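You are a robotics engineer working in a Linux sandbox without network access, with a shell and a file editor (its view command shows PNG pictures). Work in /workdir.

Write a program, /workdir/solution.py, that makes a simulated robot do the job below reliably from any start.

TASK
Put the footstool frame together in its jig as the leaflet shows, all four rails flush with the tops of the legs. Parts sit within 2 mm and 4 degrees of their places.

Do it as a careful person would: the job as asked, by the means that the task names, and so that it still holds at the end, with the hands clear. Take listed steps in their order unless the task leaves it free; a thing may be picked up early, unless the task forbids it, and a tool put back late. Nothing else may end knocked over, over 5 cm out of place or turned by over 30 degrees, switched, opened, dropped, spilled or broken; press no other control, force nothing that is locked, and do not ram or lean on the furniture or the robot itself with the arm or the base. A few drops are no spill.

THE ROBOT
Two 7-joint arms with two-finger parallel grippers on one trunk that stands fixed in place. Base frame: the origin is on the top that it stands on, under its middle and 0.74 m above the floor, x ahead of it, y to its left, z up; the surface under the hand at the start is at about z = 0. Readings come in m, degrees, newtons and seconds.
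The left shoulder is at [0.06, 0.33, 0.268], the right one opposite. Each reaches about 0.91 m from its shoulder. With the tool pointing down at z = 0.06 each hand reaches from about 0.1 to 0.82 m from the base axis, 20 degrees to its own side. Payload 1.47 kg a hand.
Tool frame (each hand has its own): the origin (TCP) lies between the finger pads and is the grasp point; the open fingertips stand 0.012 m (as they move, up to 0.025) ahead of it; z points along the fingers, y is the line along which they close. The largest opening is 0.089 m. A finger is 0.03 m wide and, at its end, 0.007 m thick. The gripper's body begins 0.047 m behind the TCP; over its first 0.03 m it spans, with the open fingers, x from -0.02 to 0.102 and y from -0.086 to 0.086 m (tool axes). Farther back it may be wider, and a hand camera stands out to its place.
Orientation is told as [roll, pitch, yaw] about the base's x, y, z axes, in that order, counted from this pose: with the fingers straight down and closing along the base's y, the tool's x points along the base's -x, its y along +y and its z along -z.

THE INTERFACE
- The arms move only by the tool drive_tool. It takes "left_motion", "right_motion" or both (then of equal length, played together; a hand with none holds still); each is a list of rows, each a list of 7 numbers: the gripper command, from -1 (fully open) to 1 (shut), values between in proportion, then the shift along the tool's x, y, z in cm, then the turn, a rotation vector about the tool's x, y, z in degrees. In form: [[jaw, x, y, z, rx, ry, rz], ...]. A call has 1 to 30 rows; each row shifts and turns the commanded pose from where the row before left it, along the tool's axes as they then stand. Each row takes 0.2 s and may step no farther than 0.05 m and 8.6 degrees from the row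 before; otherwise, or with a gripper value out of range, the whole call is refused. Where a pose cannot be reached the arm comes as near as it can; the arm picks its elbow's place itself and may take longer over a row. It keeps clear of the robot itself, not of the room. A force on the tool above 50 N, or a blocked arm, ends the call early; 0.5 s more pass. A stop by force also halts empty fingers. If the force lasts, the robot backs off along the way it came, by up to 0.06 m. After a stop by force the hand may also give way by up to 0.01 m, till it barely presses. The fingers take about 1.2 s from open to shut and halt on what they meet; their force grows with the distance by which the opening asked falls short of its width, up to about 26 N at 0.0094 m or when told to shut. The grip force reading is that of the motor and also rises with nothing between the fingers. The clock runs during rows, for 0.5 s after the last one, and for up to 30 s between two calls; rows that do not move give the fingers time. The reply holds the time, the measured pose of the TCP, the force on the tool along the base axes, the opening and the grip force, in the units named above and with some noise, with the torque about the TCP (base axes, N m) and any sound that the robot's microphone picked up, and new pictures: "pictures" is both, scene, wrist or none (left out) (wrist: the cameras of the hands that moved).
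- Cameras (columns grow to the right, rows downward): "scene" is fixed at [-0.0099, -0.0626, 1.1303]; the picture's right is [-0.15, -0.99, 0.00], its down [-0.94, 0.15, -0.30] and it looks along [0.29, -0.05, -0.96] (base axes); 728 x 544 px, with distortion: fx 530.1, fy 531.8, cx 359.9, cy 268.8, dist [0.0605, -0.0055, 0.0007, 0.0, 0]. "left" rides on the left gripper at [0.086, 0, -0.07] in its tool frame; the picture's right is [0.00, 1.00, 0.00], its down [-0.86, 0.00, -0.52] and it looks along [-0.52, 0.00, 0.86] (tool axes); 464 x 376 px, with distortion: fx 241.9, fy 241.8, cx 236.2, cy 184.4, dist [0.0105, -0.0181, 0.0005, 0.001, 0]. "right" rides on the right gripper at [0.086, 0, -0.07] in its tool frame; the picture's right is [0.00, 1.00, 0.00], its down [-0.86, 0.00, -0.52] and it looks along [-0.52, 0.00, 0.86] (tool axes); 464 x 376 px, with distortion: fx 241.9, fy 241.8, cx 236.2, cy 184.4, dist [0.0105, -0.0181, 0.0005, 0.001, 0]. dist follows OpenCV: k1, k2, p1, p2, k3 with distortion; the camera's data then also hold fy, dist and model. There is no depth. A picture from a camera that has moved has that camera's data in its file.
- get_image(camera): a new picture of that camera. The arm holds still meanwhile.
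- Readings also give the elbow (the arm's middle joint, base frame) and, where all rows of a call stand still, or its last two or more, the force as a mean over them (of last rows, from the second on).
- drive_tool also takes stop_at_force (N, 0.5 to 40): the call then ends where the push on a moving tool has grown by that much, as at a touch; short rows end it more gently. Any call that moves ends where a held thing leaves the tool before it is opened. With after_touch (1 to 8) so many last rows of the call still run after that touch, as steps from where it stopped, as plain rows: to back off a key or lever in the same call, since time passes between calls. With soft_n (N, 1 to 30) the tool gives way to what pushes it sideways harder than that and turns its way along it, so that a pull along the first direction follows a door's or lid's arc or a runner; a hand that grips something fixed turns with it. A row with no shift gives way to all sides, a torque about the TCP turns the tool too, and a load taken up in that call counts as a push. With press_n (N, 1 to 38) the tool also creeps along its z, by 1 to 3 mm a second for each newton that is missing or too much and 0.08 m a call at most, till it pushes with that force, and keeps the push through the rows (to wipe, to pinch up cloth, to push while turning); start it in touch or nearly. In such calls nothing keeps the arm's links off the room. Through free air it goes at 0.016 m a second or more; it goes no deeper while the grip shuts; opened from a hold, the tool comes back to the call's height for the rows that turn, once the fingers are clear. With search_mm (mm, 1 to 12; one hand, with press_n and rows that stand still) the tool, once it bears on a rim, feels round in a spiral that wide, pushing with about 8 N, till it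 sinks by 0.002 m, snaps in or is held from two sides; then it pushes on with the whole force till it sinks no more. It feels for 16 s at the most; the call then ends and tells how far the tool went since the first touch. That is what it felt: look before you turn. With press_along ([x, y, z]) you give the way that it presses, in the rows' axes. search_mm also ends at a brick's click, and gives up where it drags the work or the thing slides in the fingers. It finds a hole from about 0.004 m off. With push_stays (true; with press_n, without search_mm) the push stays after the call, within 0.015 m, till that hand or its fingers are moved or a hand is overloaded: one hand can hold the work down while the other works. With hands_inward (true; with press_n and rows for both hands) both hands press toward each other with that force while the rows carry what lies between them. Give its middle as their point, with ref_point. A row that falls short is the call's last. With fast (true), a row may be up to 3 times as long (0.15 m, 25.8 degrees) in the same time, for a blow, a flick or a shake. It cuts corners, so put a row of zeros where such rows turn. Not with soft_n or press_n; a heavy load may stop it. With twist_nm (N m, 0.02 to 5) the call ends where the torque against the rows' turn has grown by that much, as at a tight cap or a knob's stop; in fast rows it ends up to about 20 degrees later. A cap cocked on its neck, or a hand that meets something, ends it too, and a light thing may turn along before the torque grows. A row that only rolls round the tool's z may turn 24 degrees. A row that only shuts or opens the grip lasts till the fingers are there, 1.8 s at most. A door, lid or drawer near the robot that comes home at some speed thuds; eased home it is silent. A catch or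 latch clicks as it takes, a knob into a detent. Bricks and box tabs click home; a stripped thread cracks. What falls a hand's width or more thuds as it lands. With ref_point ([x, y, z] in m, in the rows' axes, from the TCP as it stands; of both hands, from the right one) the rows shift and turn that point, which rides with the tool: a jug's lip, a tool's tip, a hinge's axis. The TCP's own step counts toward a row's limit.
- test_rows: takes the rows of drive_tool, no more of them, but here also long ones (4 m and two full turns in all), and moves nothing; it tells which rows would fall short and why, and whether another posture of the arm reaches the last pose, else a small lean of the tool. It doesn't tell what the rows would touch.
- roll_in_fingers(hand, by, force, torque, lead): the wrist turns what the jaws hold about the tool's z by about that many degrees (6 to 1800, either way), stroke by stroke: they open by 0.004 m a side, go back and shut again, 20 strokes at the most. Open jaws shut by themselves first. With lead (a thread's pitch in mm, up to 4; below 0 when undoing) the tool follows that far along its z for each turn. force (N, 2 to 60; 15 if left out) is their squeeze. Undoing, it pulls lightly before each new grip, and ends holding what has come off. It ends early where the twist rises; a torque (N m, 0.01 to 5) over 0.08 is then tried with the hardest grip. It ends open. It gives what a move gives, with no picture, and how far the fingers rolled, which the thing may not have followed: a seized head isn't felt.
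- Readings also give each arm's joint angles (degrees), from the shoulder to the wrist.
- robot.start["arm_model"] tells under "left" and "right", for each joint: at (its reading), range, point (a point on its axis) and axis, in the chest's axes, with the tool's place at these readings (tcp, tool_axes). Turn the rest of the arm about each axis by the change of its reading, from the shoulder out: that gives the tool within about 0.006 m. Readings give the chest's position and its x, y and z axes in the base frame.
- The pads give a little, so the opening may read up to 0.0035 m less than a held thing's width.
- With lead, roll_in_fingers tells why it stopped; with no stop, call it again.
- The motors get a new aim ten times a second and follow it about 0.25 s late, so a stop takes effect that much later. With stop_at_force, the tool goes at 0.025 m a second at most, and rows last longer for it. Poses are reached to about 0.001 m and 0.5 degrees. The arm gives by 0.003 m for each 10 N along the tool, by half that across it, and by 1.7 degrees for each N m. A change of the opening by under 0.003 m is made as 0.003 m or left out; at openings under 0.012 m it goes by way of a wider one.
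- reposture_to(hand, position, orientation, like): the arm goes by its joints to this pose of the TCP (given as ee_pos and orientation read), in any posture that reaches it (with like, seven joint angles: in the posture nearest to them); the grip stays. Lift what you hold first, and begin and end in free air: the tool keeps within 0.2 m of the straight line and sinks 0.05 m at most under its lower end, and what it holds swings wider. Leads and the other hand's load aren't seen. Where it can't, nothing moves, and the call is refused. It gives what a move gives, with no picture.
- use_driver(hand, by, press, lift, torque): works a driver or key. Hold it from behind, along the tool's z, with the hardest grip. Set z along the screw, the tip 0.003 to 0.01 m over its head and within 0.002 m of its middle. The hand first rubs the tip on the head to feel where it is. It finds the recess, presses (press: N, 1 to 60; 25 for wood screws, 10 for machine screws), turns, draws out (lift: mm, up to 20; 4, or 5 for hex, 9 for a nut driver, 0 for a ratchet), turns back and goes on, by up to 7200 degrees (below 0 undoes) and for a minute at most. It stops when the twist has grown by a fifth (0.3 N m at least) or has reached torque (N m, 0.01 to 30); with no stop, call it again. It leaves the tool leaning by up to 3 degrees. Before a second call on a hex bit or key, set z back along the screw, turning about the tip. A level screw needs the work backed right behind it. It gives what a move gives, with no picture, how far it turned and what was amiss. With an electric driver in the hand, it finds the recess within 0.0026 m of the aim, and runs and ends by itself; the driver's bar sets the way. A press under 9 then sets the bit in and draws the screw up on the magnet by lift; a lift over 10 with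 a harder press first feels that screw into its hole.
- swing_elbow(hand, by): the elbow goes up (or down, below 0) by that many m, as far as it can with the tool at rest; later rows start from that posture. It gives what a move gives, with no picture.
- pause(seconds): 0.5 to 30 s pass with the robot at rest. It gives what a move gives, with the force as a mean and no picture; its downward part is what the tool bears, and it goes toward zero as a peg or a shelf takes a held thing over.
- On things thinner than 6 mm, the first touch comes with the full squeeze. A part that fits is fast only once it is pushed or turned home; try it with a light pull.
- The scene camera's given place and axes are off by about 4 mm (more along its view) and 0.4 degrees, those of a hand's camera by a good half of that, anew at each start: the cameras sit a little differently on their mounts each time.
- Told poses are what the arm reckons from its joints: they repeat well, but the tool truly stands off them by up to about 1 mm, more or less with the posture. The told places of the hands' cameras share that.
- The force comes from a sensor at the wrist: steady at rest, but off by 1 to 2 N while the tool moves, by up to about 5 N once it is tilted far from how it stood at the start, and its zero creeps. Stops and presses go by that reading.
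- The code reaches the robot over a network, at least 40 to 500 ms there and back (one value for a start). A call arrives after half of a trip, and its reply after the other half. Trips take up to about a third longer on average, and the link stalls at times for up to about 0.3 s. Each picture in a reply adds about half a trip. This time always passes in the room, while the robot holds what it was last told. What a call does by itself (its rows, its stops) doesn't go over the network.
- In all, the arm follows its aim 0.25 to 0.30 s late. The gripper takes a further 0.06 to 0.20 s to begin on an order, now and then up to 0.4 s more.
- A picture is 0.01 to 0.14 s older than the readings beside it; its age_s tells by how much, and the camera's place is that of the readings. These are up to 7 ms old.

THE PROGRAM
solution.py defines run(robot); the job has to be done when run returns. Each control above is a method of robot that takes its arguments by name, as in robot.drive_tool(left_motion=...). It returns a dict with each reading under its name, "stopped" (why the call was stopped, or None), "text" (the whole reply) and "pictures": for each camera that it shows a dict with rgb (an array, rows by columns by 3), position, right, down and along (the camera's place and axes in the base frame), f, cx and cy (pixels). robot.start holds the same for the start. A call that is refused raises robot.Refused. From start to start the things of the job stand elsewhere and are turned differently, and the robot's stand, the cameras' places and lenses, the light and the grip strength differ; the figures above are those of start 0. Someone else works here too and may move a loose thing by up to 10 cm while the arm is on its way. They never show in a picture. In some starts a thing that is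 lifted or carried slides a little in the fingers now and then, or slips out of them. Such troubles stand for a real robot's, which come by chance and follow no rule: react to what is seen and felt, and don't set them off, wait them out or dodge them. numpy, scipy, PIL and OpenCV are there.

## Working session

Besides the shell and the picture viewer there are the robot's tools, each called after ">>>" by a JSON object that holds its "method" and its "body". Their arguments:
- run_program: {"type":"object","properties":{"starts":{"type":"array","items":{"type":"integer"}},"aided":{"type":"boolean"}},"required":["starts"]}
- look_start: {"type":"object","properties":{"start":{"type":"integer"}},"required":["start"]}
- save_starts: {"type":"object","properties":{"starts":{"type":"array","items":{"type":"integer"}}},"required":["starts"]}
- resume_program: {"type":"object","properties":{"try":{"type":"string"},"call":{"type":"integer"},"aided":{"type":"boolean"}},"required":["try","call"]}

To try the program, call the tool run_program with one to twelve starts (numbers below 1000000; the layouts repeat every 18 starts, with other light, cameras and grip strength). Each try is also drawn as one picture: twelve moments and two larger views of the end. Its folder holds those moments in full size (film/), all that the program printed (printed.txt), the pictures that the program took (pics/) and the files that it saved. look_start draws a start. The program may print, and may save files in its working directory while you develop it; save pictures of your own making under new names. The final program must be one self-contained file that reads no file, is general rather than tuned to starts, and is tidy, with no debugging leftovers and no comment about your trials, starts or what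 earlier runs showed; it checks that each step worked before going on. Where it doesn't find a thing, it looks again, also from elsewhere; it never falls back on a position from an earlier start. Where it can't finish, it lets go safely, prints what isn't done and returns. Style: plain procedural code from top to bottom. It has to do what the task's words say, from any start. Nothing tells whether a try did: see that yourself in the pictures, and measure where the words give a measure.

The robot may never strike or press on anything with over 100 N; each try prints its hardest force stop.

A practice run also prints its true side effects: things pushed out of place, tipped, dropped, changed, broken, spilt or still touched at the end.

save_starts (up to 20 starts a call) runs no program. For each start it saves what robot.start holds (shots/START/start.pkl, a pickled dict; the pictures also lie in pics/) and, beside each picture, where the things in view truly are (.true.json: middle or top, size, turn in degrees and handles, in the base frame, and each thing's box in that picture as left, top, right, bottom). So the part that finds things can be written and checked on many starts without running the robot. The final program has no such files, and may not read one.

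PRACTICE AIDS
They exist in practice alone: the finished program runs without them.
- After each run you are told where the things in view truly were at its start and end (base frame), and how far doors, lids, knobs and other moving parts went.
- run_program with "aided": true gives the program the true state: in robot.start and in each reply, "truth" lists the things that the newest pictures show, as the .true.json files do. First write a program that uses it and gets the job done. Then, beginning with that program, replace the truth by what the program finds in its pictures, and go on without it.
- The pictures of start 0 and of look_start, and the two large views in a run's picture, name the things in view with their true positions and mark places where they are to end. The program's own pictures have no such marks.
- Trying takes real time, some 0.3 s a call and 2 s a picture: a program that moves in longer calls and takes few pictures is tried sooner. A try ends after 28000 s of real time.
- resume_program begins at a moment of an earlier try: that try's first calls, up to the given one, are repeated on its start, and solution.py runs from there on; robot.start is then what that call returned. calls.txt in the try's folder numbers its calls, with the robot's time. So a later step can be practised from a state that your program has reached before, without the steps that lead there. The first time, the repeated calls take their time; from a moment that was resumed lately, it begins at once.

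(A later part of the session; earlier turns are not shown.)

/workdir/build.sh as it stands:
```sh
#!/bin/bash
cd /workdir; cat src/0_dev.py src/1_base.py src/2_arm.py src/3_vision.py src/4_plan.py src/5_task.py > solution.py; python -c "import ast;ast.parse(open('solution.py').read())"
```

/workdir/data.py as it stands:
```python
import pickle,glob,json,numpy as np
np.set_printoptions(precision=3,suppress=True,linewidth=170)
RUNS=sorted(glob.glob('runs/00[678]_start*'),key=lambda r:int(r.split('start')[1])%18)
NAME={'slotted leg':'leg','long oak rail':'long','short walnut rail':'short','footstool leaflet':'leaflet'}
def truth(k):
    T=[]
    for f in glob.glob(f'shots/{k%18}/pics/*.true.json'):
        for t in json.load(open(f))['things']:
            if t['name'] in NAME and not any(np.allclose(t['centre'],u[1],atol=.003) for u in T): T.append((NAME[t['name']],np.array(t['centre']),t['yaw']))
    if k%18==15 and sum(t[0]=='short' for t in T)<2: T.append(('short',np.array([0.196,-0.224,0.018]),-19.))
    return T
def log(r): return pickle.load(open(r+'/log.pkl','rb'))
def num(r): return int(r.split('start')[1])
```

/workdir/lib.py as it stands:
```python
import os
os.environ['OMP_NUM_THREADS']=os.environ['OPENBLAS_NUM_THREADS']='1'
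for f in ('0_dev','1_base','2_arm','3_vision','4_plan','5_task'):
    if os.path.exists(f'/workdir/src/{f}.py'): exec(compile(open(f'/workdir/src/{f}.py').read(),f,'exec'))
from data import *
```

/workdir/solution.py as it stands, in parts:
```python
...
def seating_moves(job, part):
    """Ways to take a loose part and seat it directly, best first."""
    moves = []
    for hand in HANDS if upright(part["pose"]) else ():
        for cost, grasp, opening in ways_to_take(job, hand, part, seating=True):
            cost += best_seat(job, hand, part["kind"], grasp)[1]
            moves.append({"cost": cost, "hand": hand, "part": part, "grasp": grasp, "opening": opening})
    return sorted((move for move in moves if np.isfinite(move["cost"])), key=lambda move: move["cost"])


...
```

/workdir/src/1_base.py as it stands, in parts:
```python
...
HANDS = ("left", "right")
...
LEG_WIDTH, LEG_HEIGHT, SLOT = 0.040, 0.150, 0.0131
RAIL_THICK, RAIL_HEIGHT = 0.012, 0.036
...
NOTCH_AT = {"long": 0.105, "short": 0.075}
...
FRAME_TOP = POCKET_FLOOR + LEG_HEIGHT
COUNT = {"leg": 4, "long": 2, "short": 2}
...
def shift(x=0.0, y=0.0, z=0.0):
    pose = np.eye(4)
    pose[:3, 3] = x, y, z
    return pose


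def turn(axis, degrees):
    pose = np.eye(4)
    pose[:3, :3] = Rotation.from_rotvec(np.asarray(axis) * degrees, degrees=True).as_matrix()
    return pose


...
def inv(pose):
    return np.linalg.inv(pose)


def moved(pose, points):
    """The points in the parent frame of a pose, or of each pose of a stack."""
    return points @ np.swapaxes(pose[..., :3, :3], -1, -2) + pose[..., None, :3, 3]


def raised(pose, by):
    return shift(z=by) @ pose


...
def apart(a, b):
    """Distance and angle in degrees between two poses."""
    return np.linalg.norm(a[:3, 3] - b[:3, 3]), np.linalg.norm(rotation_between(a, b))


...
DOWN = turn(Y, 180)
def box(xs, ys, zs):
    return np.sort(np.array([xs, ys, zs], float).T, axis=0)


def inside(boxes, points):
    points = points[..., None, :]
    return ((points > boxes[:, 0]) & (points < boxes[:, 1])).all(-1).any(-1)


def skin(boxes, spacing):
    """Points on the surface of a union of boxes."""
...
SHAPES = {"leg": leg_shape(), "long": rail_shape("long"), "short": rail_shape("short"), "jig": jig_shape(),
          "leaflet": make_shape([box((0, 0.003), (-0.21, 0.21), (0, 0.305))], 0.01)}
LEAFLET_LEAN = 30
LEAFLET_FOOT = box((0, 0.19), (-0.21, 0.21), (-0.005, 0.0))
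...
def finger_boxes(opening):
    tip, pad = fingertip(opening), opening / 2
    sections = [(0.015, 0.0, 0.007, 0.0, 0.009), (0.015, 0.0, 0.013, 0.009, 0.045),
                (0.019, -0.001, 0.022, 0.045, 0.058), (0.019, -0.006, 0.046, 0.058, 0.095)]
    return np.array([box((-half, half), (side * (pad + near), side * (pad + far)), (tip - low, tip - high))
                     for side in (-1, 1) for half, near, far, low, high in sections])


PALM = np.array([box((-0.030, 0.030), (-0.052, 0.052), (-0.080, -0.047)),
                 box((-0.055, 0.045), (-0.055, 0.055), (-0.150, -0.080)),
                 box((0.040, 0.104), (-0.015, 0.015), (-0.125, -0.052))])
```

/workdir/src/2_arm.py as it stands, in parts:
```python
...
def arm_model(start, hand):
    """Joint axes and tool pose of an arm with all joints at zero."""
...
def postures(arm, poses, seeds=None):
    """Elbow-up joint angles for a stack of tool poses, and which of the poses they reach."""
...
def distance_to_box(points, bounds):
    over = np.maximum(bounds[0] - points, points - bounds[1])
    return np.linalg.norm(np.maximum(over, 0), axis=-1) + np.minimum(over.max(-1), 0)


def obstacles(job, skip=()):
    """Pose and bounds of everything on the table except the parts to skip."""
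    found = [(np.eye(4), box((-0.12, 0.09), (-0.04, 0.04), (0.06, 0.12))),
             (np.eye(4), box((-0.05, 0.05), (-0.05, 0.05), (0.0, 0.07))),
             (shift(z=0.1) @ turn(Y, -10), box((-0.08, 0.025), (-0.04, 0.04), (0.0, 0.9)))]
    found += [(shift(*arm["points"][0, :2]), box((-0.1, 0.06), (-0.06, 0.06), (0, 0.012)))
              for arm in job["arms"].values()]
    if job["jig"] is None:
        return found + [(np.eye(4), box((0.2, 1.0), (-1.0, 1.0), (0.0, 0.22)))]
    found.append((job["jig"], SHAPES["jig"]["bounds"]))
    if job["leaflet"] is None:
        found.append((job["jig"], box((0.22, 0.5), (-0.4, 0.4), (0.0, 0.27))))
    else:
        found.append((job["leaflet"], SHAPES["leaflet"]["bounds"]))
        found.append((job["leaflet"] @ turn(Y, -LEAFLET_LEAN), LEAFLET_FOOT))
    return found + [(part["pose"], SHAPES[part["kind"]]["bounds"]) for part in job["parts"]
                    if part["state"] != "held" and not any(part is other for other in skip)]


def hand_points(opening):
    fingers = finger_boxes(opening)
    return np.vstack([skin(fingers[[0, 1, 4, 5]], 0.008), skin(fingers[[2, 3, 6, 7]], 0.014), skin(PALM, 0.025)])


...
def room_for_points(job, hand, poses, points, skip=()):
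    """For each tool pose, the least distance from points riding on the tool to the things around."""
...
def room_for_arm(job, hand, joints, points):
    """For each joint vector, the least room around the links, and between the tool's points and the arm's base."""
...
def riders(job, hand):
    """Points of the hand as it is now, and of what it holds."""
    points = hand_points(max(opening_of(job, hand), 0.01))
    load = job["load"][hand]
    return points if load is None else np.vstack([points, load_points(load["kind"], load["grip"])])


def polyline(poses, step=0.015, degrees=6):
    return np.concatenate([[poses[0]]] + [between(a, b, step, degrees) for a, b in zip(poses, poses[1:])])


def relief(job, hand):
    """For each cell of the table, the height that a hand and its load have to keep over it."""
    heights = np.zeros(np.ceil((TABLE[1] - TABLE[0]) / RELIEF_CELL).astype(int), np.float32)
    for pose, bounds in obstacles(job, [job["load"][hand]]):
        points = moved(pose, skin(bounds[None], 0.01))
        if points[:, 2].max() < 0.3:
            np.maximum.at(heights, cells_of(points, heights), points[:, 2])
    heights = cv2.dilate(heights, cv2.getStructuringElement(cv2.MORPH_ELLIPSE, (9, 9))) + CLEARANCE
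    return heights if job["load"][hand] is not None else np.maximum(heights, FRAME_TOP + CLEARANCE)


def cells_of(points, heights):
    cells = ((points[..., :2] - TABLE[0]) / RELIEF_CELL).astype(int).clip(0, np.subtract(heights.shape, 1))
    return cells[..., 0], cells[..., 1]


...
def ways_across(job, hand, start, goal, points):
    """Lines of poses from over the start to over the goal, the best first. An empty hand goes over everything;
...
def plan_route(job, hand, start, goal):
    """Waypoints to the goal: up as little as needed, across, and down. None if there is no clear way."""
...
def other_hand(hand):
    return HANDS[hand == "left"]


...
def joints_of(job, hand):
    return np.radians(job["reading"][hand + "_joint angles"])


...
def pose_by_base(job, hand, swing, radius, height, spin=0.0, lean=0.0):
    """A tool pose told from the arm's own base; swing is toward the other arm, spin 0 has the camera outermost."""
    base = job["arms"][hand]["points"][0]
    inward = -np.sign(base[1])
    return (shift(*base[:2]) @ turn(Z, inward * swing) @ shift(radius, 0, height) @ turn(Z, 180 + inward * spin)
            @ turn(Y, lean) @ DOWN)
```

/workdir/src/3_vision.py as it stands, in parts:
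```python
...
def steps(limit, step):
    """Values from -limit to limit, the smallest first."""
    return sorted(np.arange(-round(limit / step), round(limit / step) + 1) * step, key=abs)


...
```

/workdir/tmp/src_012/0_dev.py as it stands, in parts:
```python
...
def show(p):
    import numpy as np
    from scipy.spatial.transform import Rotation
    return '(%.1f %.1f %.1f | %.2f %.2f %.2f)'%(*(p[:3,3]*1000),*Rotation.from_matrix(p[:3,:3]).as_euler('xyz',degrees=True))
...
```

```bash
cd /workdir && cat > src/4_plan.py <<'EOF'


# ---------------------------------------------------------------- choosing moves

PARK = (-30, 0.27, 0.42)
SYMMETRY = {"leg": (0, 90, 180, 270), "long": (0, 180), "short": (0, 180)}
BACK_OFF = 0.075


def parts_in(job, state, kind=None):
    return [part for part in job["parts"] if part["state"] == state and kind in (None, part["kind"])]


def seats(job, kind):
    """Where the parts of a kind belong."""
    across, along, level = NOTCH_AT["short"], NOTCH_AT["long"], FRAME_TOP - RAIL_HEIGHT / 2
    places = {"leg": [shift(x, y, FRAME_TOP - LEG_HEIGHT / 2) for x in (across, -across) for y in (-along, along)],
              "long": [shift(x, 0, level) @ turn(Z, 90) for x in (across, -across)],
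              "short": [shift(0, y, level) for y in (-along, along)]}
    return [job["jig"] @ place for place in places[kind]]


def open_seats(job, kind):
    return [seat for seat in seats(job, kind)
            if all(apart(seat, part["pose"])[0] > 0.03 for part in parts_in(job, "seated", kind))]


def size_along(kind, directions):
    return np.diff(SHAPES[kind]["bounds"], axis=0)[0] @ np.abs(directions).round()


def outline(part):
    return moved(part["pose"], skin(SHAPES[part["kind"]]["boxes"], 0.006))


def on_jig(job, part):
    return (np.abs(moved(inv(job["jig"]), outline(part))[:, :2]) < SHAPES["jig"]["bounds"][1, :2] - 0.002).all(1).any()


def free_above(part, others):
    """Whether a part can rise from its pose, or come down to it, without meeting the other parts."""
    cloud = outline(part)[None] + np.arange(0.004, 0.2, 0.007)[:, None, None] * Z
    return not any(inside(SHAPES[other["kind"]]["boxes"] + [[0.002], [-0.002]], moved(inv(other["pose"]), cloud)).any()
                   for other in others if other is not part and apart(other["pose"], part["pose"])[0] < 0.35)


def grasps(kind, pose, seating):
    """Ways to take a part from above: the tool's pose on it, and a cost. Those for seating are deep, nearly along
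    the part's upright axis, and keep a rail's nearer end in the camera's sight."""
    found = []
    for (top, side), sign in itertools.product(itertools.permutations(range(3), 2), (1, -1)):
        up, closing, frame = sign * np.eye(3)[top], np.eye(3)[side], np.eye(4)
        frame[:3, :3] = np.column_stack([np.cross(closing, up), closing, up])
        length, width, tall = size_along(kind, frame[:3, :3])
        if width > 0.06 or pose[2, :3] @ up < 0.5 or seating and up[2] < 1:
            continue
        if tall > 0.1:
            offsets, depths = [0], [0.049]
        elif seating:
            offsets, depths = [0.04, 0.055] if kind == "long" else [0.028], [0.03]
        else:
            offsets, depths = np.linspace(-1, 1, 7) * (length / 2 - 0.02), [0.03, 0.0085][:1 + (tall > 0.02)]
        fingers = finger_boxes(width)
        tips, body = skin(fingers[:1], 1), skin(np.vstack([PALM, fingers[[3, 7]]]), 0.01)
        for yaw, offset, depth, pitch in itertools.product((0, 180), offsets, depths, steps(15 if seating else 45, 15)):
            tool = frame @ turn(Z, yaw) @ shift(-offset, 0, tall / 2) @ turn(Y, pitch) @ DOWN
            reach = tall / 2 - (moved(inv(frame) @ tool, tips)[:, 2]).min()
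            tool = shift(*up * (reach - min(depth, tall - 0.003))) @ tool
            if (pose @ tool)[2, 2] < -0.4 and distance_to_box(moved(tool, body), SHAPES[kind]["bounds"]).min() > 0.004:
                found.append((tool, abs(pitch) / 15 + 20 * abs(offset) + 3 * (depth < 0.01)))
    return found


def gripped_width(kind, grasp):
    return size_along(kind, grasp[:3, 1])


def effort(job, hand, tools, opening, skip=(), lift=0.15):
    """For each tool pose, how hard it is to come in, work there and lift away; infinite where it can't be done."""
    tools, points = np.array(tools).reshape(-1, 4, 4), hand_points(opening)
    cost, backed = np.zeros(len(tools)), tools @ shift(z=-BACK_OFF)
    for poses in (tools, tools @ shift(z=-0.03), backed, raised(tools, lift / 3), raised(tools, lift), raised(backed, lift / 2)):
        left = np.nonzero(np.isfinite(cost))[0]
        if len(left):
            joints, reached = postures(job["arms"][hand], poses[left])
            room = room_for_points(job, hand, poses[left], points, skip)
            arm_room = room_for_arm(job, hand, joints, points)
            spare = np.degrees(np.abs(joints[..., None] - job["arms"][hand]["limits"]).min(2))
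            spare = np.minimum(spare[:, :6].min(1), 170 - np.degrees(np.abs(joints[:, 6])))
            here = (0.012 / np.maximum(room, 1e-4) + 0.01 / np.maximum(arm_room, 1e-4) + 20 / (np.abs(spare) + 3)
                    + np.degrees(np.abs(joints[:, 6])) / 200 + np.linalg.norm(poses[left, :3, 3] - job["arms"][hand]["points"][0], axis=1) * 3)
            cost[left] = np.maximum(cost[left], np.where(reached & (room > 0.002) & (arm_room > 0.004) & (spare > 0.5), here, np.inf))
    return cost


def with_hands_parked(job):
    return dict(job, reading={**job["reading"], **job["parked"]})


def ways_to_take(job, part, seating):
    """The ways in which either hand can take a part, each with the opening to come down with, the easiest first."""
    found, ways = {}, grasps(part["kind"], part["pose"], seating)
    widths = np.array([gripped_width(part["kind"], grasp) for grasp, _ in ways])
    for hand, width, (spare, extra) in itertools.product(HANDS, set(widths), ((0.02, 0.0), (0.011, 0.5), (0.006, 1.5))):
        index = np.nonzero(widths == width)[0]
        for k, cost in zip(index, effort(job, hand, [part["pose"] @ ways[k][0] for k in index], width + spare, [part])):
            if cost + extra + ways[k][1] < found.get((hand, k), {"cost": np.inf})["cost"]:
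                found[hand, k] = {"cost": cost + extra + ways[k][1], "hand": hand, "part": part, "grasp": ways[k][0],
                                  "opening": width + spare}
    return sorted(found.values(), key=lambda move: move["cost"])


def best_seat(job, hand, part, grasp):
    """The open seat, turned as suits the hand best with this grasp, and its cost. Far seats are filled first."""
    kind, others = part["kind"], [other for other in parts_in(job, "loose") if other is not part]
    places = [seat @ turn(Z, yaw) for seat in open_seats(job, kind) for yaw in SYMMETRY[kind]]
    costs = effort(job, hand, [place @ grasp for place in places], gripped_width(kind, grasp) + 0.015, [part], lift=0.08)
    for k, place in enumerate(places):
        costs[k] -= 6 * min((apart(place, other["pose"])[0] for other in others if other["kind"] == kind), default=0)
        if not free_above({"kind": kind, "pose": place}, [other for other in others if on_jig(job, other)]):
            costs[k] = np.inf
    return places[costs.argmin()], costs.min()


def seating_moves(job, part):
    """Ways to take a loose part and seat it directly, best first."""
    moves = ways_to_take(job, part, seating=True)
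    for move in moves:
        move["cost"] += best_seat(job, move["hand"], part, move["grasp"])[1] + 6 * apart(part["pose"], job["jig"])[0]
    return sorted((move for move in moves if np.isfinite(move["cost"])), key=lambda move: move["cost"])


def spots_for(job, hand, part, grasp, rest):
    """Free spots of the table on which a hand can put a part down, turned as told, with this grasp; the easiest first."""
    kind = part["kind"]
    if (rest @ grasp)[2, 2] > -0.3:
        return []
    spots = np.array([shift(x, job["jig"][1, 3] + y, size_along(kind, rest[2, :3]) / 2) @ turn(Z, yaw) @ rest
                      for yaw in range(0, 360, 45) for x in np.arange(0.13, 0.54, 0.05) for y in steps(0.55, 0.05)])
    cloud = moved(spots, skin(SHAPES[kind]["bounds"][None], 0.03))
    room = np.min([distance_to_box(moved(inv(pose), cloud), bounds).min(1) for pose, bounds in obstacles(job, [part])], axis=0)
    on_table = (np.abs(cloud[..., :2] - [0.335, job["jig"][1, 3]]) < [0.285, 0.57]).all((1, 2))
    costs = np.where((room > 0.035) & on_table, 0.1 / np.maximum(room, 0.01) + 4 * np.linalg.norm(spots[:, :2, 3] - part["pose"][:2, 3], axis=1), np.inf)
    best = np.argsort(costs)[:min(250, np.isfinite(costs).sum())]
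    costs = costs[best] + effort(job, hand, spots[best] @ grasp, gripped_width(kind, grasp) + 0.02, [part])
    return spots[best][np.argsort(costs)[:np.isfinite(costs).sum()]]


def standing_moves(job, part):
    """Ways to take a loose part by any grasp and stand it where it can be taken for seating."""
    for move in [move for move in ways_to_take(job, part, seating=False) if move["grasp"][2, 2] < -0.3][:10]:
        for spot in spots_for(job, move["hand"], part, move["grasp"], np.eye(4))[:10]:
            there = dict(part, pose=spot, state="loose")
            if ways_to_take(dict(job, parts=[there if one is part else one for one in job["parts"]]), there, seating=True):
                yield dict(move, spot=spot)
                break


def any_spots(job, hand, part, grasp):
    """Free spots for a part: upright if the grasp allows, else on a side."""
    sides = [turn(X, 90), turn(X, -90)] + ([turn(Y, 90), turn(Y, -90)] if part["kind"] == "leg" else [turn(X, 180)])
    for rest in [np.eye(4)] + sorted(sides, key=lambda side: (side @ grasp)[2, 2]):
        yield from spots_for(job, hand, part, grasp, rest)[:4]


def clearing_moves(job, part):
    """Ways to move a part to a free spot."""
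    for move in ways_to_take(job, part, seating=False)[:6]:
        for spot in itertools.islice(any_spots(job, move["hand"], part, move["grasp"]), 1):
            yield dict(move, spot=spot)


def with_hand_at(job, hand, joints, opening):
    return dict(job, reading={**job["reading"], hand + "_joint angles": np.degrees(joints), hand + "_gripper_width": opening})


def best_meeting(job, giver, part, grasp):
    """A pose in the air, low over free table if may be, at which the other hand can take a part over with a grasp
    for seating, and that grasp."""
    taker, kind, width = other_hand(giver), part["kind"], gripped_width(part["kind"], grasp)
    seconds = [second for second, _ in grasps(kind, np.eye(4), seating=True) if abs(second[2, 2]) > 0.99
               and np.linalg.norm((second - grasp)[:3, 3]) > 0.06 and best_seat(job, taker, part, second)[1] < np.inf]
    turns = [turn(Z, yaw) @ turn(Y, tilt) @ turn(X, roll) @ turn(Y, 90 * (kind == "leg")) for yaw in range(0, 360, 30)
             for tilt in ((-45, -90) if kind == "leg" else (0,)) for roll in range(0, 360, 90 if kind == "leg" else 15)]
    leans = np.array([max((pose @ grasp)[2, 2], -pose[2, 2]) for pose in turns])
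    poses = np.array([shift(x, y, z) @ pose for pose, lean in zip(turns, leans) if lean < leans.min() + 0.15
                      for x in (0.28, 0.4) for y in steps(0.36, 0.09) for z in (0.09, 0.15, 0.24, 0.34)])
    room = room_for_points(job, giver, poses, skin(SHAPES[kind]["bounds"][None], 0.03), [part])
    over_jig = distance_to_box(moved(inv(job["jig"]), poses[:, :3, 3] * [1, 1, 0]), SHAPES["jig"]["bounds"]) < 0.1
    costs = np.where(room > 0.03, 15 * poses[:, 2, 3] + 5 * over_jig, np.inf)
    costs[room > 0.03] += effort(job, giver, poses[room > 0.03] @ grasp, width + 0.03, [part], lift=0.0)
    best = np.argsort(costs)[:min(200, np.isfinite(costs).sum())]
    options = [(cost, pose, second) for second in seconds for pose, cost in zip(
        poses[best], costs[best] + effort(job, taker, poses[best] @ second, gripped_width(kind, second) + 0.03, [part], lift=0.0))]
    for cost, pose, second in sorted(options, key=lambda option: option[0])[:30]:
        there = with_hand_at(job, giver, postures(job["arms"][giver], [pose @ grasp])[0][0], width + 0.02)
        if np.isfinite(cost + effort(there, taker, [pose @ second], gripped_width(kind, second) + 0.025, [part], lift=0.0)[0]):
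            return pose, second
    return None


def passing_moves(job, part):
    """Ways to take a loose part and turn it upright by passing it to the other hand."""
    moves = [move for move in ways_to_take(job, part, seating=False) if np.linalg.norm(move["grasp"][:3, 3]) > 0.04]
    for move in moves[:8]:
        meeting = best_meeting(job, move["hand"], part, move["grasp"])
        if meeting is not None:
            yield dict(move, meeting=meeting)


def possible_moves(job, kind):
    """Moves toward seating one more part of a kind, parts that lie in the jig's way going first: directly, else by
    way of a better place or grasp, else by first taking away a neighbour."""
    job = with_hands_parked(job)
    strays = [part for part in parts_in(job, "loose") if on_jig(job, part)]
    for wanted in (strays, [part for part in parts_in(job, "loose", kind) if not on_jig(job, part)]):
        free = [part for part in wanted if free_above(part, job["parts"])]
        due = [part for part in free if part["kind"] == kind]
        yield from sorted((move for part in due for move in seating_moves(job, part)[:3]), key=lambda move: move["cost"])
        for moves, parts in ((standing_moves, due), (passing_moves, due), (clearing_moves, free)):
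            for part in parts:
                yield from moves(job, part)
        gaps = [(min(distance_to_box(moved(inv(other["pose"]), outline(part)), SHAPES[other["kind"]]["bounds"]).min()
                     for part in wanted) + 0.03 * (other["state"] == "seated"), other)
                for other in job["parts"] if wanted and not any(other is part for part in wanted)]
        for gap, other in sorted(gaps, key=lambda entry: entry[0]):
            if gap < 0.09 and free_above(other, job["parts"]):
                yield from clearing_moves(job, other)
EOF
cat > p1.py <<'EOF'
exec(open('lib.py').read())
import sys,time
def load_job(k):
    job=pickle.load(open(f'tmp/job{k}.pkl','rb'));st=pickle.load(open(f'shots/{k}/start.pkl','rb'))
    job.update(arms={h:arm_model(st,h) for h in HANDS},reading=st,load={h:None for h in HANDS})
    job['parked']={h+'_joint angles':np.degrees(postures(job['arms'][h],[pose_by_base(job,h,*PARK)])[0][0]) for h in HANDS}
    return with_hands_parked(job)
def carry(job,h,p,g,goal,start=None):
    st=p['state'];p['state']='held';p['grip']=inv(g);job['load'][h]=p
    j=with_hand_at(job,h,joints_of(job,h),gripped_width(p['kind'],g))
    start=raised(p['pose']@g,0.02) if start is None else start
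    t0=time.time();r=plan_route(j,h,start,goal@g);dt=time.time()-t0
    p['state']=st;job['load'][h]=None
    if r is None: return '[NOROUTE %.0fs]'%dt
    P=polyline([start]+r,0.005,2);b=moved(P@inv(g),skin(SHAPES[p['kind']]['bounds'][None],1))[...,2].min(1)
    return '[len%.0f hi%.0f max%.0f n%d %.0fs]'%(len(P)*.5,(b>0.08).sum()*.5,b.max()*100,len(r),dt)
def plan_all(job,k):
    s=f'{k}:';t0=time.time()
    for it in range(20):
        kind=next((kind for kind in COUNT if open_seats(job,kind)),None)
        if kind is None: break
        t1=time.time();m=next(possible_moves(job,kind),None);t1=time.time()-t1
        if m is None: s+=f" NONE({kind})";break
        p=m['part'];g=m['grasp'];t=p['pose']@g;h=m['hand']
        s+=f"\n   {t1:.0f}s {p['kind']}({p['pose'][0,3]:.2f},{p['pose'][1,3]:.2f}) {h[0]}{m['cost']:.0f}/{(m['opening']*1000):.0f}"+(f"p{np.degrees(np.arccos(-t[2,2])):.0f}" if t[2,2]>-0.99 else '')
        j=with_hand_at(job,h,joints_of(job,h),m['opening'])
        if plan_route(j,h,pose_by_base(job,h,*PARK),t@shift(z=-BACK_OFF)) is None: s+=' NOAPPROACH'
        if 'spot' in m:
            s+=f"->spot{show(m['spot'])}"+carry(job,h,p,g,raised(m['spot'],0.03));p['pose']=m['spot'];p['state']='loose';continue
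        start=None
        if 'meeting' in m:
            P,g2=m['meeting'];s+='PASS'+show(P)+show(g)+show(g2)+carry(job,h,p,g,P);h=other_hand(h);g=g2;start=P@g
        seat=best_seat(job,h,p,g)[0]
        s+=f" ->({seat[0,3]:.2f},{seat[1,3]:.2f})"+carry(job,h,p,g,raised(seat,{'leg':0.034}.get(kind,0.056)),start)
        p['pose']=seat;p['state']='seated'
    print(s,'%.0fs'%(time.time()-t0),flush=True)
if __name__=='__main__':
  for k in map(int,sys.argv[1:]): plan_all(load_job(k),k)
EOF
sed -i '/^def parts_in/,+3d' src/5_task.py
(timeout 560 python p1.py 0 1 2 3 4 5 6 7 8 > tmp/a.txt 2>&1 &  timeout 560 python p1.py 17 9 10 11 12 13 14 15 16 > tmp/b.txt 2>&1; wait); cat tmp/a.txt tmp/b.txt
```

```text
0:
   17s leg(0.32,0.19) r4/60 ->(0.40,-0.15)[len40 hi0 max5 n9 1s]
   8s leg(0.15,0.18) l4/60p15 ->(0.25,-0.15)[len42 hi0 max5 n9 1s]
   5s leg(0.36,0.37) l5/60 ->(0.40,0.06)[len38 hi0 max5 n9 0s]
   2s leg(0.24,0.37) l8/60p15 ->(0.25,0.06)[len38 hi0 max5 n5 1s]
   4s long(0.29,-0.26) r6/23 ->(0.25,-0.05)[len44 hi35 max18 n8 1s]
   2s long(0.36,-0.55) r10/32 ->(0.40,-0.05)[len75 hi32 max18 n16 1s]
   2s short(0.39,-0.32) r6/32 ->(0.33,0.06)[len55 hi42 max18 n12 1s]
   1s short(0.25,-0.41) r10/32p15 ->(0.33,-0.15)[len44 hi18 max18 n13 0s] 47s
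1:
   15s leg(0.34,0.22) l5/60 ->(0.26,-0.11)[len62 hi20 max17 n5 1s]
   8s leg(0.35,0.29) l4/60 ->(0.41,-0.11)[len64 hi0 max5 n8 1s]
   3s leg(0.24,0.26) l6/60p15 ->(0.41,0.10)[len28 hi0 max5 n8 0s]
   0s leg(0.17,0.30) l11/60p15 ->(0.26,0.10)[len28 hi0 max5 n10 0s]
   4s long(0.47,-0.28) r7/32 ->(0.26,-0.00)[len60 hi40 max18 n17 0s]
   2s long(0.29,-0.18) r10/23 ->(0.41,-0.00)[len43 hi36 max18 n8 1s]
   2s short(0.29,-0.34) r7/32p15 ->(0.33,0.10)[len60 hi40 max18 n10 1s]
   1s short(0.20,-0.46) r12/32p15 ->(0.33,-0.11)[len54 hi20 max18 n13 0s] 40s
2:
   25s leg(0.25,0.07) r4/60 ->(0.40,-0.25)[len40 hi0 max5 n10 1s]
   13s leg(0.15,-0.08) l4/60 ->(0.25,-0.25)[len26 hi0 max5 n7 1s]
   6s leg(0.45,0.19) l5/60 ->(0.40,-0.04)[len36 hi0 max5 n10 1s]
   2s leg(0.09,0.08) l8/60 ->(0.25,-0.04)[len58 hi16 max14 n10 1s]
   3s long(0.34,-0.41) r7/32 ->(0.25,-0.15)[len55 hi36 max18 n17 1s]
   2s long(0.33,-0.34) r9/23 ->(0.40,-0.15)[len46 hi40 max18 n10 1s]
   2s short(0.36,-0.47) r5/32 ->(0.33,-0.04)[len62 hi41 max18 n13 1s]
   1s short(0.35,-0.64) r10/32 ->(0.33,-0.25)[len57 hi21 max18 n11 0s] 60s
3:
   24s leg(0.28,0.06) r3/60 ->(0.41,-0.25)[len38 hi0 max5 n10 1s]
   13s leg(0.41,0.14) l4/60 ->(0.26,-0.25)[len48 hi0 max5 n8 1s]
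   5s leg(0.28,0.22) r5/60 ->(0.41,-0.04)[len36 hi0 max5 n9 1s]
   1s leg(0.11,0.18) l8/60p15 ->(0.26,-0.04)[len32 hi0 max5 n8 1s]
   2s long(0.35,-0.37) r7/32 ->(0.41,-0.15)[len56 hi40 max18 n17 1s]
   3s long(0.32,-0.32) r12/23p30->spot(180.0 -599.7 18.0 | 0.00 0.00 135.00)[len61 hi12 max13 n12 1s]
   2s long(0.18,-0.60) r10/32 ->(0.26,-0.15)[len78 hi34 max18 n20 1s]
   2s short(0.25,-0.45) r7/32p15 ->(0.33,-0.04)[len58 hi41 max18 n12 1s]
   1s short(0.50,-0.51) r10/32 ->(0.33,-0.25)[len46 hi22 max18 n11 0s] 60s
4:
   25s leg(0.15,-0.06) r4/60 ->(0.40,-0.15)[len64 hi0 max5 n8 0s]
   14s leg(0.19,0.09) l4/60 ->(0.25,-0.15)[len30 hi0 max5 n3 1s]
   6s leg(0.42,0.18) l4/60 ->(0.40,0.06)[len18 hi0 max5 n5 0s]
   3s leg(0.24,0.30) l8/60p15 ->(0.25,0.06)[len30 hi0 max5 n8 1s]
   4s long(0.38,-0.23) l7/32 ->(0.25,-0.05)[len42 hi34 max18 n11 1s]
   1s long(0.22,-0.50) r11/32p15 ->(0.40,-0.05)[len70 hi40 max18 n18 0s]
   3s short(0.32,-0.29) r6/32 ->(0.33,0.06)[len53 hi43 max18 n11 0s]
   1s short(0.33,-0.40) r9/32 ->(0.33,-0.15)[len42 hi20 max18 n13 1s] 63s
5:
   30s leg(0.41,0.08) r4/60 ->(0.41,-0.25)[len38 hi0 max5 n8 1s]
   16s leg(0.14,-0.03) l4/60 ->(0.26,-0.25)[len33 hi0 max6 n8 1s]
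   7s leg(0.32,0.14) r5/60 ->(0.26,-0.04)[len25 hi0 max5 n9 0s]
   3s leg(0.39,0.21) l7/60 ->(0.41,-0.04)[len30 hi0 max5 n5 0s]
   2s long(0.38,-0.33) r9/32p15 ->(0.41,-0.15)[len52 hi45 max18 n12 1s]
   3s long(0.20,-0.22) r12/32p45->spot(230.0 151.0 18.0 | 0.00 0.00 180.00)[len80 hi60 max18 n19 1s]
   3s long(0.23,0.15) r9/32 ->(0.26,-0.15)[len50 hi28 max18 n17 1s]
   2s short(0.37,-0.48) r6/32 ->(0.33,-0.04)[len66 hi42 max18 n12 0s]
   1s short(0.16,-0.55) r10/32p15 ->(0.33,-0.25)[len62 hi21 max18 n14 0s] 74s
6:
   15s leg(0.30,0.22) r4/60 ->(0.41,-0.06)[len34 hi0 max5 n3 0s]
   7s leg(0.36,0.35) l5/60 ->(0.40,0.15)[len24 hi0 max5 n5 0s]
   4s leg(0.08,0.15) l4/60p15 ->(0.26,-0.06)[len32 hi0 max5 n9 1s]
   2s leg(0.50,0.40) l7/60 ->(0.25,0.15)[len62 hi0 max5 n8 1s]
   4s long(0.35,-0.18) r5/32 ->(0.26,0.05)[len55 hi38 max18 n15 1s]
   1s long(0.34,-0.44) r10/32 ->(0.41,0.05)[len80 hi33 max18 n16 1s]
   2s short(0.23,-0.25) l7/32p15 ->(0.33,0.15)[len57 hi42 max18 n9 1s]
   1s short(0.30,-0.33) r10/32 ->(0.33,-0.06)[len46 hi20 max18 n12 0s] 42s
7:
   15s leg(0.40,0.31) l4/60 ->(0.40,-0.06)[len40 hi0 max5 n8 0s]
   8s leg(0.12,0.17) l5/60p15 ->(0.25,-0.06)[len31 hi0 max5 n6 0s]
   6s leg(0.26,0.27) l5/60p15 ->(0.40,0.15)[len36 hi0 max5 n10 0s]
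   2s leg(0.24,0.36) l7/60p15 ->(0.25,0.15)[len43 hi0 max5 n7 0s]
   5s long(0.28,-0.16) l6/32 ->(0.40,0.05)[len53 hi34 max18 n17 0s]
   2s long(0.23,-0.21) l9/32 ->(0.25,0.05)[len46 hi29 max18 n15 1s]
   3s short(0.32,-0.26) l6/32 ->(0.33,0.15)[len57 hi40 max18 n10 1s]
   1s short(0.33,-0.33) r9/32 ->(0.33,-0.06)[len43 hi20 max18 n9 1s] 48s
8:
   17s leg(0.34,0.19) r4/60 ->(0.41,-0.15)[len47 hi0 max5 n8 1s]
   7s leg(0.55,0.22) l5/60 ->(0.26,-0.15)[len62 hi0 max5 n10 1s]
   4s leg(0.11,0.14) l7/60p15 ->(0.41,0.06)[len43 hi0 max5 n9 0s]
   1s leg(0.15,0.21) l8/60p15 ->(0.26,0.06)[len24 hi0 max5 n7 0s]
   4s long(0.16,-0.05) l6/32 ->(0.26,-0.05)[len28 hi20 max18 n12 1s]
   2s long(0.31,-0.30) r9/32 ->(0.41,-0.05)[len70 hi46 max18 n16 1s]
   1s short(0.31,-0.51) r7/32 ->(0.33,0.06)[len72 hi42 max18 n12 0s]
   2s short(0.17,-0.41) r6/32p30->spot(280.0 -498.5 18.0 | 0.00 0.00 -90.00)[len32 hi0 max3 n9 0s]
   1s short(0.28,-0.50) r10/32 ->(0.33,-0.15)[len62 hi20 max18 n12 1s] 46s
17:
   19s leg(0.27,0.17) r4/60 ->(0.41,-0.15)[len40 hi0 max5 n10 1s]
   11s leg(0.46,0.24) l4/60 ->(0.26,-0.15)[len50 hi0 max5 n10 1s]
   5s leg(0.30,0.30) l5/60 ->(0.41,0.06)[len32 hi0 max5 n8 1s]
   1s leg(0.21,0.33) l8/60p15 ->(0.26,0.06)[len37 hi0 max5 n8 0s]
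   2s long(0.28,-0.30) r7/32p15 ->(0.41,-0.05)[len61 hi40 max18 n23 0s]
   1s long(0.10,-0.10) r13/32p15 ->(0.26,-0.05)[NOROUTE 3s]
   1s short(0.43,-0.44) r6/32 ->(0.33,0.06)[len65 hi44 max18 n14 0s]
   5s short(0.16,-0.43) r6/56p30PASS(400.0 270.0 90.0 | -60.00 0.00 0.00)(-58.0 -25.6 0.0 | 90.00 0.00 150.00)(28.0 -0.0 12.9 | 180.00 0.00 -0.00)[len100 hi62 max18 n23 1s] ->(0.33,-0.15)[len58 hi44 max18 n16 1s] 54s
9:
   24s leg(0.18,0.08) r4/60 ->(0.41,-0.20)[len40 hi0 max5 n3 1s]
   15s leg(0.36,0.12) l4/60 ->(0.26,-0.20)[len44 hi0 max5 n8 1s]
   8s leg(0.29,0.15) r4/60 ->(0.26,0.01)[len20 hi0 max5 n5 1s]
   3s leg(0.43,0.23) l7/60 ->(0.41,0.01)[len28 hi0 max5 n8 1s]
   4s long(0.40,-0.34) r7/32 ->(0.26,-0.10)[len59 hi36 max18 n17 0s]
   2s long(0.36,-0.29) r9/23 ->(0.41,-0.10)[len44 hi38 max18 n10 1s]
   2s short(0.33,-0.40) r6/32 ->(0.33,0.01)[len56 hi42 max18 n13 0s]
   1s short(0.28,-0.54) r10/32 ->(0.33,-0.20)[len53 hi20 max18 n13 0s] 66s
10:
   15s leg(0.23,0.23) l4/60p15 ->(0.26,-0.05)[len32 hi0 max5 n3 1s]
   9s leg(0.40,0.40) l4/60 ->(0.41,-0.05)[len50 hi0 max5 n8 0s]
   4s leg(0.35,0.47) l5/60 ->(0.41,0.16)[len38 hi0 max5 n8 1s]
   2s leg(0.28,0.38) l7/60p15 ->(0.26,0.16)[len47 hi0 max5 n9 1s]
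   5s long(0.42,-0.18) r7/32 ->(0.26,0.05)[len60 hi38 max18 n18 1s]
   1s long(0.28,-0.13) r11/23 ->(0.41,0.05)[len46 hi39 max18 n10 0s]
   3s short(0.23,-0.25) l7/32p15 ->(0.33,0.16)[len56 hi43 max18 n10 1s]
   1s short(0.32,-0.34) r10/32 ->(0.33,-0.05)[len48 hi20 max18 n10 1s] 47s
11:
   29s leg(0.30,0.05) r3/60 ->(0.40,-0.26)[len37 hi0 max5 n9 0s]
   16s leg(0.46,0.12) l4/60 ->(0.25,-0.25)[len47 hi0 max5 n6 1s]
   8s leg(0.34,0.19) l5/60 ->(0.40,-0.05)[len32 hi0 max5 n9 1s]
   3s leg(0.25,0.23) r7/60 ->(0.25,-0.04)[len32 hi0 max5 n8 1s]
   3s long(0.31,-0.36) r6/32 ->(0.40,-0.15)[len54 hi44 max18 n18 1s]
   1s long(0.31,-0.43) r12/18 ->(0.25,-0.15)[len64 hi32 max18 n15 0s]
   2s short(0.35,-0.46) r5/32 ->(0.33,-0.04)[len58 hi42 max18 n14 1s]
   1s short(0.17,-0.60) r10/32 ->(0.33,-0.25)[len61 hi20 max18 n13 1s] 70s
12:
   14s leg(0.44,0.56) l4/60 ->(0.40,0.15)[len46 hi0 max5 n8 1s]
   8s leg(0.21,0.45) l5/60p15 ->(0.25,0.15)[len52 hi0 max5 n6 0s]
   5s leg(0.33,0.58) l5/60 ->(0.40,0.36)[len28 hi0 max5 n7 0s]
   2s leg(0.23,0.57) l8/60p15 ->(0.25,0.36)[len26 hi0 max5 n7 0s]
   7s long(0.25,0.04) l6/32 ->(0.40,0.25)[len44 hi38 max18 n8 1s]
   3s long(0.27,-0.04) l9/32 ->(0.25,0.25)[len58 hi38 max18 n16 1s]
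   3s short(0.30,-0.10) l6/32 ->(0.33,0.36)[len60 hi42 max18 n11 1s]
   1s short(0.12,-0.16) l11/32p15 ->(0.33,0.15)[len55 hi22 max18 n13 1s] 49s
13:
   14s leg(0.14,0.10) r3/60 ->(0.41,-0.05)[len36 hi0 max5 n9 0s]
   7s leg(0.20,0.28) l4/60p15 ->(0.26,-0.05)[len43 hi0 max5 n10 1s]
   4s leg(0.51,0.42) l4/60 ->(0.41,0.16)[len32 hi0 max5 n6 1s]
   2s leg(0.27,0.50) l8/60 ->(0.26,0.16)[len52 hi0 max5 n11 0s]
   6s long(0.19,-0.13) l6/32 ->(0.26,0.05)[len43 hi36 max18 n11 1s]
   2s long(0.30,-0.24) r9/23 ->(0.41,0.05)[len66 hi32 max18 n15 1s]
   3s short(0.42,-0.28) r6/32 ->(0.33,0.16)[len62 hi42 max18 n12 1s]
   1s short(0.37,-0.36) r9/32 ->(0.33,-0.05)[len46 hi22 max18 n10 0s] 45s
14:
   18s leg(0.43,0.15) l4/60 ->(0.25,-0.15)[len40 hi0 max5 n3 0s]
   10s leg(0.41,0.24) l4/60 ->(0.40,-0.15)[len52 hi0 max5 n8 0s]
   5s leg(0.32,0.22) l4/60 ->(0.40,0.06)[len22 hi0 max5 n6 1s]
   1s leg(0.08,0.19) l9/60p15 ->(0.25,0.06)[len26 hi0 max5 n9 0s]
   3s long(0.38,-0.30) r6/32 ->(0.40,-0.05)[len50 hi38 max18 n18 0s]
   1s long(0.20,-0.23) l11/23p15 ->(0.25,-0.05)[len46 hi40 max18 n14 1s]
   2s short(0.34,-0.36) r6/32 ->(0.33,0.06)[len58 hi40 max18 n11 0s]
   1s short(0.36,-0.50) r10/32 ->(0.33,-0.15)[len62 hi20 max18 n14 0s] 47s
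15:
   14s leg(0.18,0.16) l4/60p15 ->(0.25,0.05)[len18 hi0 max5 n3 1s]
   8s leg(0.42,0.38) l4/60 ->(0.40,0.05)[len38 hi0 max5 n6 1s]
   5s leg(0.36,0.36) l3/60 ->(0.40,0.26)[len16 hi0 max5 n5 1s]
   1s leg(0.15,0.55) l8/60p15 ->(0.25,0.26)[len37 hi0 max5 n9 0s]
   7s long(0.36,-0.05) l7/32 ->(0.25,0.15)[len60 hi30 max18 n13 1s]
   3s long(0.38,-0.12) r9/32 ->(0.40,0.15)[len60 hi41 max18 n17 1s]
   3s short(0.47,-0.20) l7/32 ->(0.33,0.26)[len63 hi43 max18 n11 0s]
   1s short(0.20,-0.22) l11/32p15 ->(0.33,0.05)[len48 hi22 max18 n12 0s] 48s
16:
   14s leg(0.33,0.27) l4/60 ->(0.26,-0.06)[len40 hi0 max5 n9 1s]
   8s leg(0.42,0.28) l4/60 ->(0.41,-0.06)[len38 hi0 max5 n8 1s]
   3s leg(0.25,0.36) l7/60p15 ->(0.41,0.15)[len32 hi0 max5 n7 0s]
   1s leg(0.21,0.30) l8/60p15 ->(0.26,0.15)[len22 hi0 max5 n6 0s]
   6s long(0.36,-0.20) r7/32 ->(0.26,0.05)[len56 hi36 max18 n16 0s]
   2s long(0.35,-0.14) r9/23 ->(0.41,0.05)[len40 hi34 max18 n10 1s]
   2s short(0.31,-0.26) l6/32 ->(0.33,0.15)[len58 hi39 max18 n11 0s]
   1s short(0.43,-0.43) r10/32 ->(0.33,-0.06)[len56 hi21 max18 n10 0s] 43s
```

```bash
cd /workdir && python - <<'EOF'
s=open('src/2_arm.py').read()
a=s.index('def obstacles(');b=s.index('def hand_points')
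new='''STAND = [(np.eye(4), box((-0.12, 0.09), (-0.04, 0.04), (0.06, 0.12))),
         (np.eye(4), box((-0.05, 0.05), (-0.05, 0.05), (0.0, 0.07))),
         (shift(z=0.1) @ turn(Y, -10), box((-0.08, 0.025), (-0.04, 0.04), (0.0, 0.9)))]


def things(job, skip=()):
    """Pose and bounds of everything on the table except the parts to skip; what is not found yet gets ample room."""
    if job["jig"] is None:
        return [(np.eye(4), box((0.2, 0.8), (-0.8, 0.8), (0.0, 0.22)))]
    found = [(job["jig"], SHAPES["jig"]["bounds"])]
    if job["leaflet"] is None:
        found.append((job["jig"], box((0.22, 0.5), (-0.4, 0.4), (0.0, 0.27))))
    else:
        found.append((job["leaflet"], SHAPES["leaflet"]["bounds"]))
        found.append((job["leaflet"] @ turn(Y, -LEAFLET_LEAN), LEAFLET_FOOT))
    return found + [(part["pose"], SHAPES[part["kind"]]["bounds"]) for part in job["parts"]
                    if part["state"] != "held" and not any(part is other for other in skip)]


def obstacles(job, skip=()):
    feet = [(shift(*arm["points"][0, :2]), box((-0.1, 0.06), (-0.06, 0.06), (0, 0.012))) for arm in job["arms"].values()]
    return STAND + feet + things(job, skip)


'''
s=s[:a]+new+s[b:]
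s=s.replace('''    for pose, bounds in obstacles(job, [job["load"][hand]]):
        points = moved(pose, skin(bounds[None], 0.01))
        if points[:, 2].max() < 0.3:
            np.maximum.at(heights, cells_of(points, heights), points[:, 2])
''','''    for pose, bounds in things(job, [job["load"][hand]]):
        points = moved(pose, skin(bounds[None], 0.012))
        np.maximum.at(heights, cells_of(points, heights), points[:, 2])
''')
open('src/2_arm.py','w').write(s)
s=open('src/4_plan.py').read()
s=s.replace('''    moves = ways_to_take(job, part, seating=True)
    for move in moves:
        move["cost"] += best_seat(job, move["hand"], part, move["grasp"])[1] + 6 * apart(part["pose"], job["jig"])[0]
    return sorted((move for move in moves if np.isfinite(move["cost"])), key=lambda move: move["cost"])
''','''    moves = []
    for move in ways_to_take(job, part, seating=True):
        if sum(other["hand"] == move["hand"] for other in moves) < 2:
            move["cost"] += best_seat(job, move["hand"], part, move["grasp"])[1] + 6 * apart(part["pose"], job["jig"])[0]
            moves += [move] if np.isfinite(move["cost"]) else []
    return moves
''')
s=s.replace('"""Ways to take a loose part and seat it directly, best first."""','"""Ways to take a loose part and seat it directly."""')
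s=s.replace('seating_moves(job, part)[:3]','seating_moves(job, part)')
s=s.replace('''for x in (0.28, 0.4) for y in steps(0.36, 0.09) for z in (0.09, 0.15, 0.24, 0.34)])''','''for x in (0.28, 0.4) for y in steps(0.42, 0.07) for z in (0.09, 0.15, 0.24, 0.34)])''')
s=s.replace('''    costs = np.where(room > 0.03, 15 * poses[:, 2, 3] + 5 * over_jig, np.inf)
''','''    way = np.linalg.norm(poses[:, :2, 3] - part["pose"][:2, 3], axis=1)
    costs = np.where(room > 0.03, 15 * poses[:, 2, 3] + 5 * over_jig + 12 * way, np.inf)
''')
s=s.replace("min(200, np.isfinite(costs).sum())","min(500, np.isfinite(costs).sum())")
open('src/4_plan.py','w').write(s)
EOF
timeout 560 python p1.py 17 5
```

```text
17:
   7s leg(0.27,0.17) r4/60 ->(0.41,-0.15)[len40 hi0 max5 n10 1s]
   4s leg(0.46,0.24) l4/60 ->(0.26,-0.15)[len50 hi0 max5 n10 0s]
   2s leg(0.30,0.30) l5/60 ->(0.41,0.06)[len32 hi0 max5 n8 0s]
   1s leg(0.21,0.33) l8/60p15 ->(0.26,0.06)[len37 hi0 max5 n8 0s]
   2s long(0.28,-0.30) r7/32p15 ->(0.41,-0.05)[len62 hi40 max18 n22 0s]
   1s long(0.10,-0.10) r13/32p15 ->(0.26,-0.05)[NOROUTE 2s]
   0s short(0.43,-0.44) r6/32 ->(0.33,0.06)[len66 hi44 max18 n14 0s]
   6s short(0.16,-0.43) r6/56p30PASS(280.0 -420.0 150.0 | -45.00 0.00 0.00)(-58.0 -25.6 0.0 | 90.00 0.00 150.00)(28.0 -0.0 12.9 | 180.00 0.00 -0.00)[len66 hi6 max13 n13 0s] ->(0.33,-0.15)[len34 hi34 max18 n13 1s] 31s
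5:
   6s leg(0.41,0.08) r4/60 ->(0.41,-0.25)[len38 hi0 max5 n8 0s]
   5s leg(0.14,-0.03) l4/60 ->(0.26,-0.25)[len38 hi0 max6 n11 1s]
   2s leg(0.32,0.14) r5/60 ->(0.26,-0.04)[len25 hi0 max5 n9 0s]
   1s leg(0.39,0.21) l7/60 ->(0.41,-0.04)[len30 hi0 max5 n5 0s]
   1s long(0.38,-0.33) r9/32p15 ->(0.41,-0.15)[len52 hi46 max18 n14 0s]
   3s long(0.20,-0.22) r12/32p45->spot(230.0 151.0 18.0 | 0.00 0.00 180.00)[len80 hi60 max18 n19 1s]
   1s long(0.23,0.15) r9/32 ->(0.26,-0.15)[len56 hi26 max18 n16 1s]
   1s short(0.37,-0.48) r6/32 ->(0.33,-0.04)[len66 hi42 max18 n12 1s]
   1s short(0.16,-0.55) r10/32p15 ->(0.33,-0.25)[len62 hi21 max18 n14 0s] 30s
```

```bash
cd /workdir && cat > d4.py <<'EOF'
exec(open('p1.py').read().split("if __name__")[0])
job=load_job(17)
for kind in ('leg',):
    for p,s in zip(parts_in(job,'loose',kind),seats(job,kind)): p['pose']=s;p['state']='seated'
p=parts_in(job,'loose','long')[0];p['pose']=seats(job,'long')[0];p['state']='seated'
m=next(possible_moves(job,'long'));p=m['part'];g=m['grasp'];h=m['hand'];seat=best_seat(job,h,p,g)[0]
print(show(p['pose']),show(seat),show(g))
p['state']='held';p['grip']=inv(g);job['load'][h]=p
j=with_hand_at(job,h,joints_of(job,h),0.012);start=raised(p['pose']@g,0.02);goal=raised(seat,0.056)@g
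pts=riders(j,h);print(room_for_points(j,h,[start,goal],pts,[p]))
for w in ways_across(j,h,start,goal,pts):
    path=polyline([start]+list(w)+[goal]);r=room_for_points(j,h,path,pts,[p]);k=r.argmin()
    print(len(path),k,round(r[k],4),show(path[k]@p['grip']),show(w[0]@p['grip']))
EOF
python d4.py
```

```text
(104.3 -104.9 17.5 | 0.00 0.00 96.43) (255.9 -49.8 144.1 | 0.01 -0.00 -90.00) (-40.0 0.0 15.9 | 180.00 -15.00 180.00)
[0.004 0.02 ]
72 7 -0.0278 (67.7 -129.4 56.5 | 6.00 -5.94 121.01) (104.3 -104.9 38.0 | 0.00 0.00 96.43)
56 5 -0.0306 (68.3 -141.7 49.0 | 4.58 -3.66 112.79) (104.3 -104.9 38.0 | 0.00 0.00 96.43)
57 3 0.0012 (121.7 -102.6 41.5 | 1.35 -0.76 100.51) (104.3 -104.9 38.0 | 0.00 0.00 96.43)
57 2 -0.0042 (109.4 -104.8 48.8 | 0.34 -0.18 97.45) (104.3 -104.9 38.0 | 0.00 0.00 96.43)
51 5 -0.027 (83.2 -131.3 49.0 | 4.58 -3.66 112.79) (104.3 -104.9 38.0 | 0.00 0.00 96.43)
58 2 0.0013 (113.1 -102.7 39.8 | 0.68 -0.37 98.47) (104.3 -104.9 38.0 | 0.00 0.00 96.43)
52 5 -0.0126 (99.8 -155.3 49.0 | 4.58 -3.66 112.79) (104.3 -104.9 38.0 | 0.00 0.00 96.43)
53 8 -0.03 (65.9 -112.5 57.4 | 6.47 -7.13 125.15) (104.3 -104.9 38.0 | 0.00 0.00 96.43)
69 7 -0.0291 (95.3 -115.6 56.5 | 6.00 -5.94 121.01) (104.3 -104.9 38.0 | 0.00 0.00 96.43)
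53 16 -0.0341 (56.5 -44.6 75.5 | 4.86 -15.57 159.58) (104.3 -104.9 38.0 | 0.00 0.00 96.43)
52 9 -0.0294 (109.1 -88.0 83.5 | 6.47 -7.13 125.15) (104.3 -104.9 38.0 | 0.00 0.00 96.43)
52 8 -0.0298 (99.8 -78.8 57.4 | 6.47 -7.13 125.15) (104.3 -104.9 38.0 | 0.00 0.00 96.43)
```

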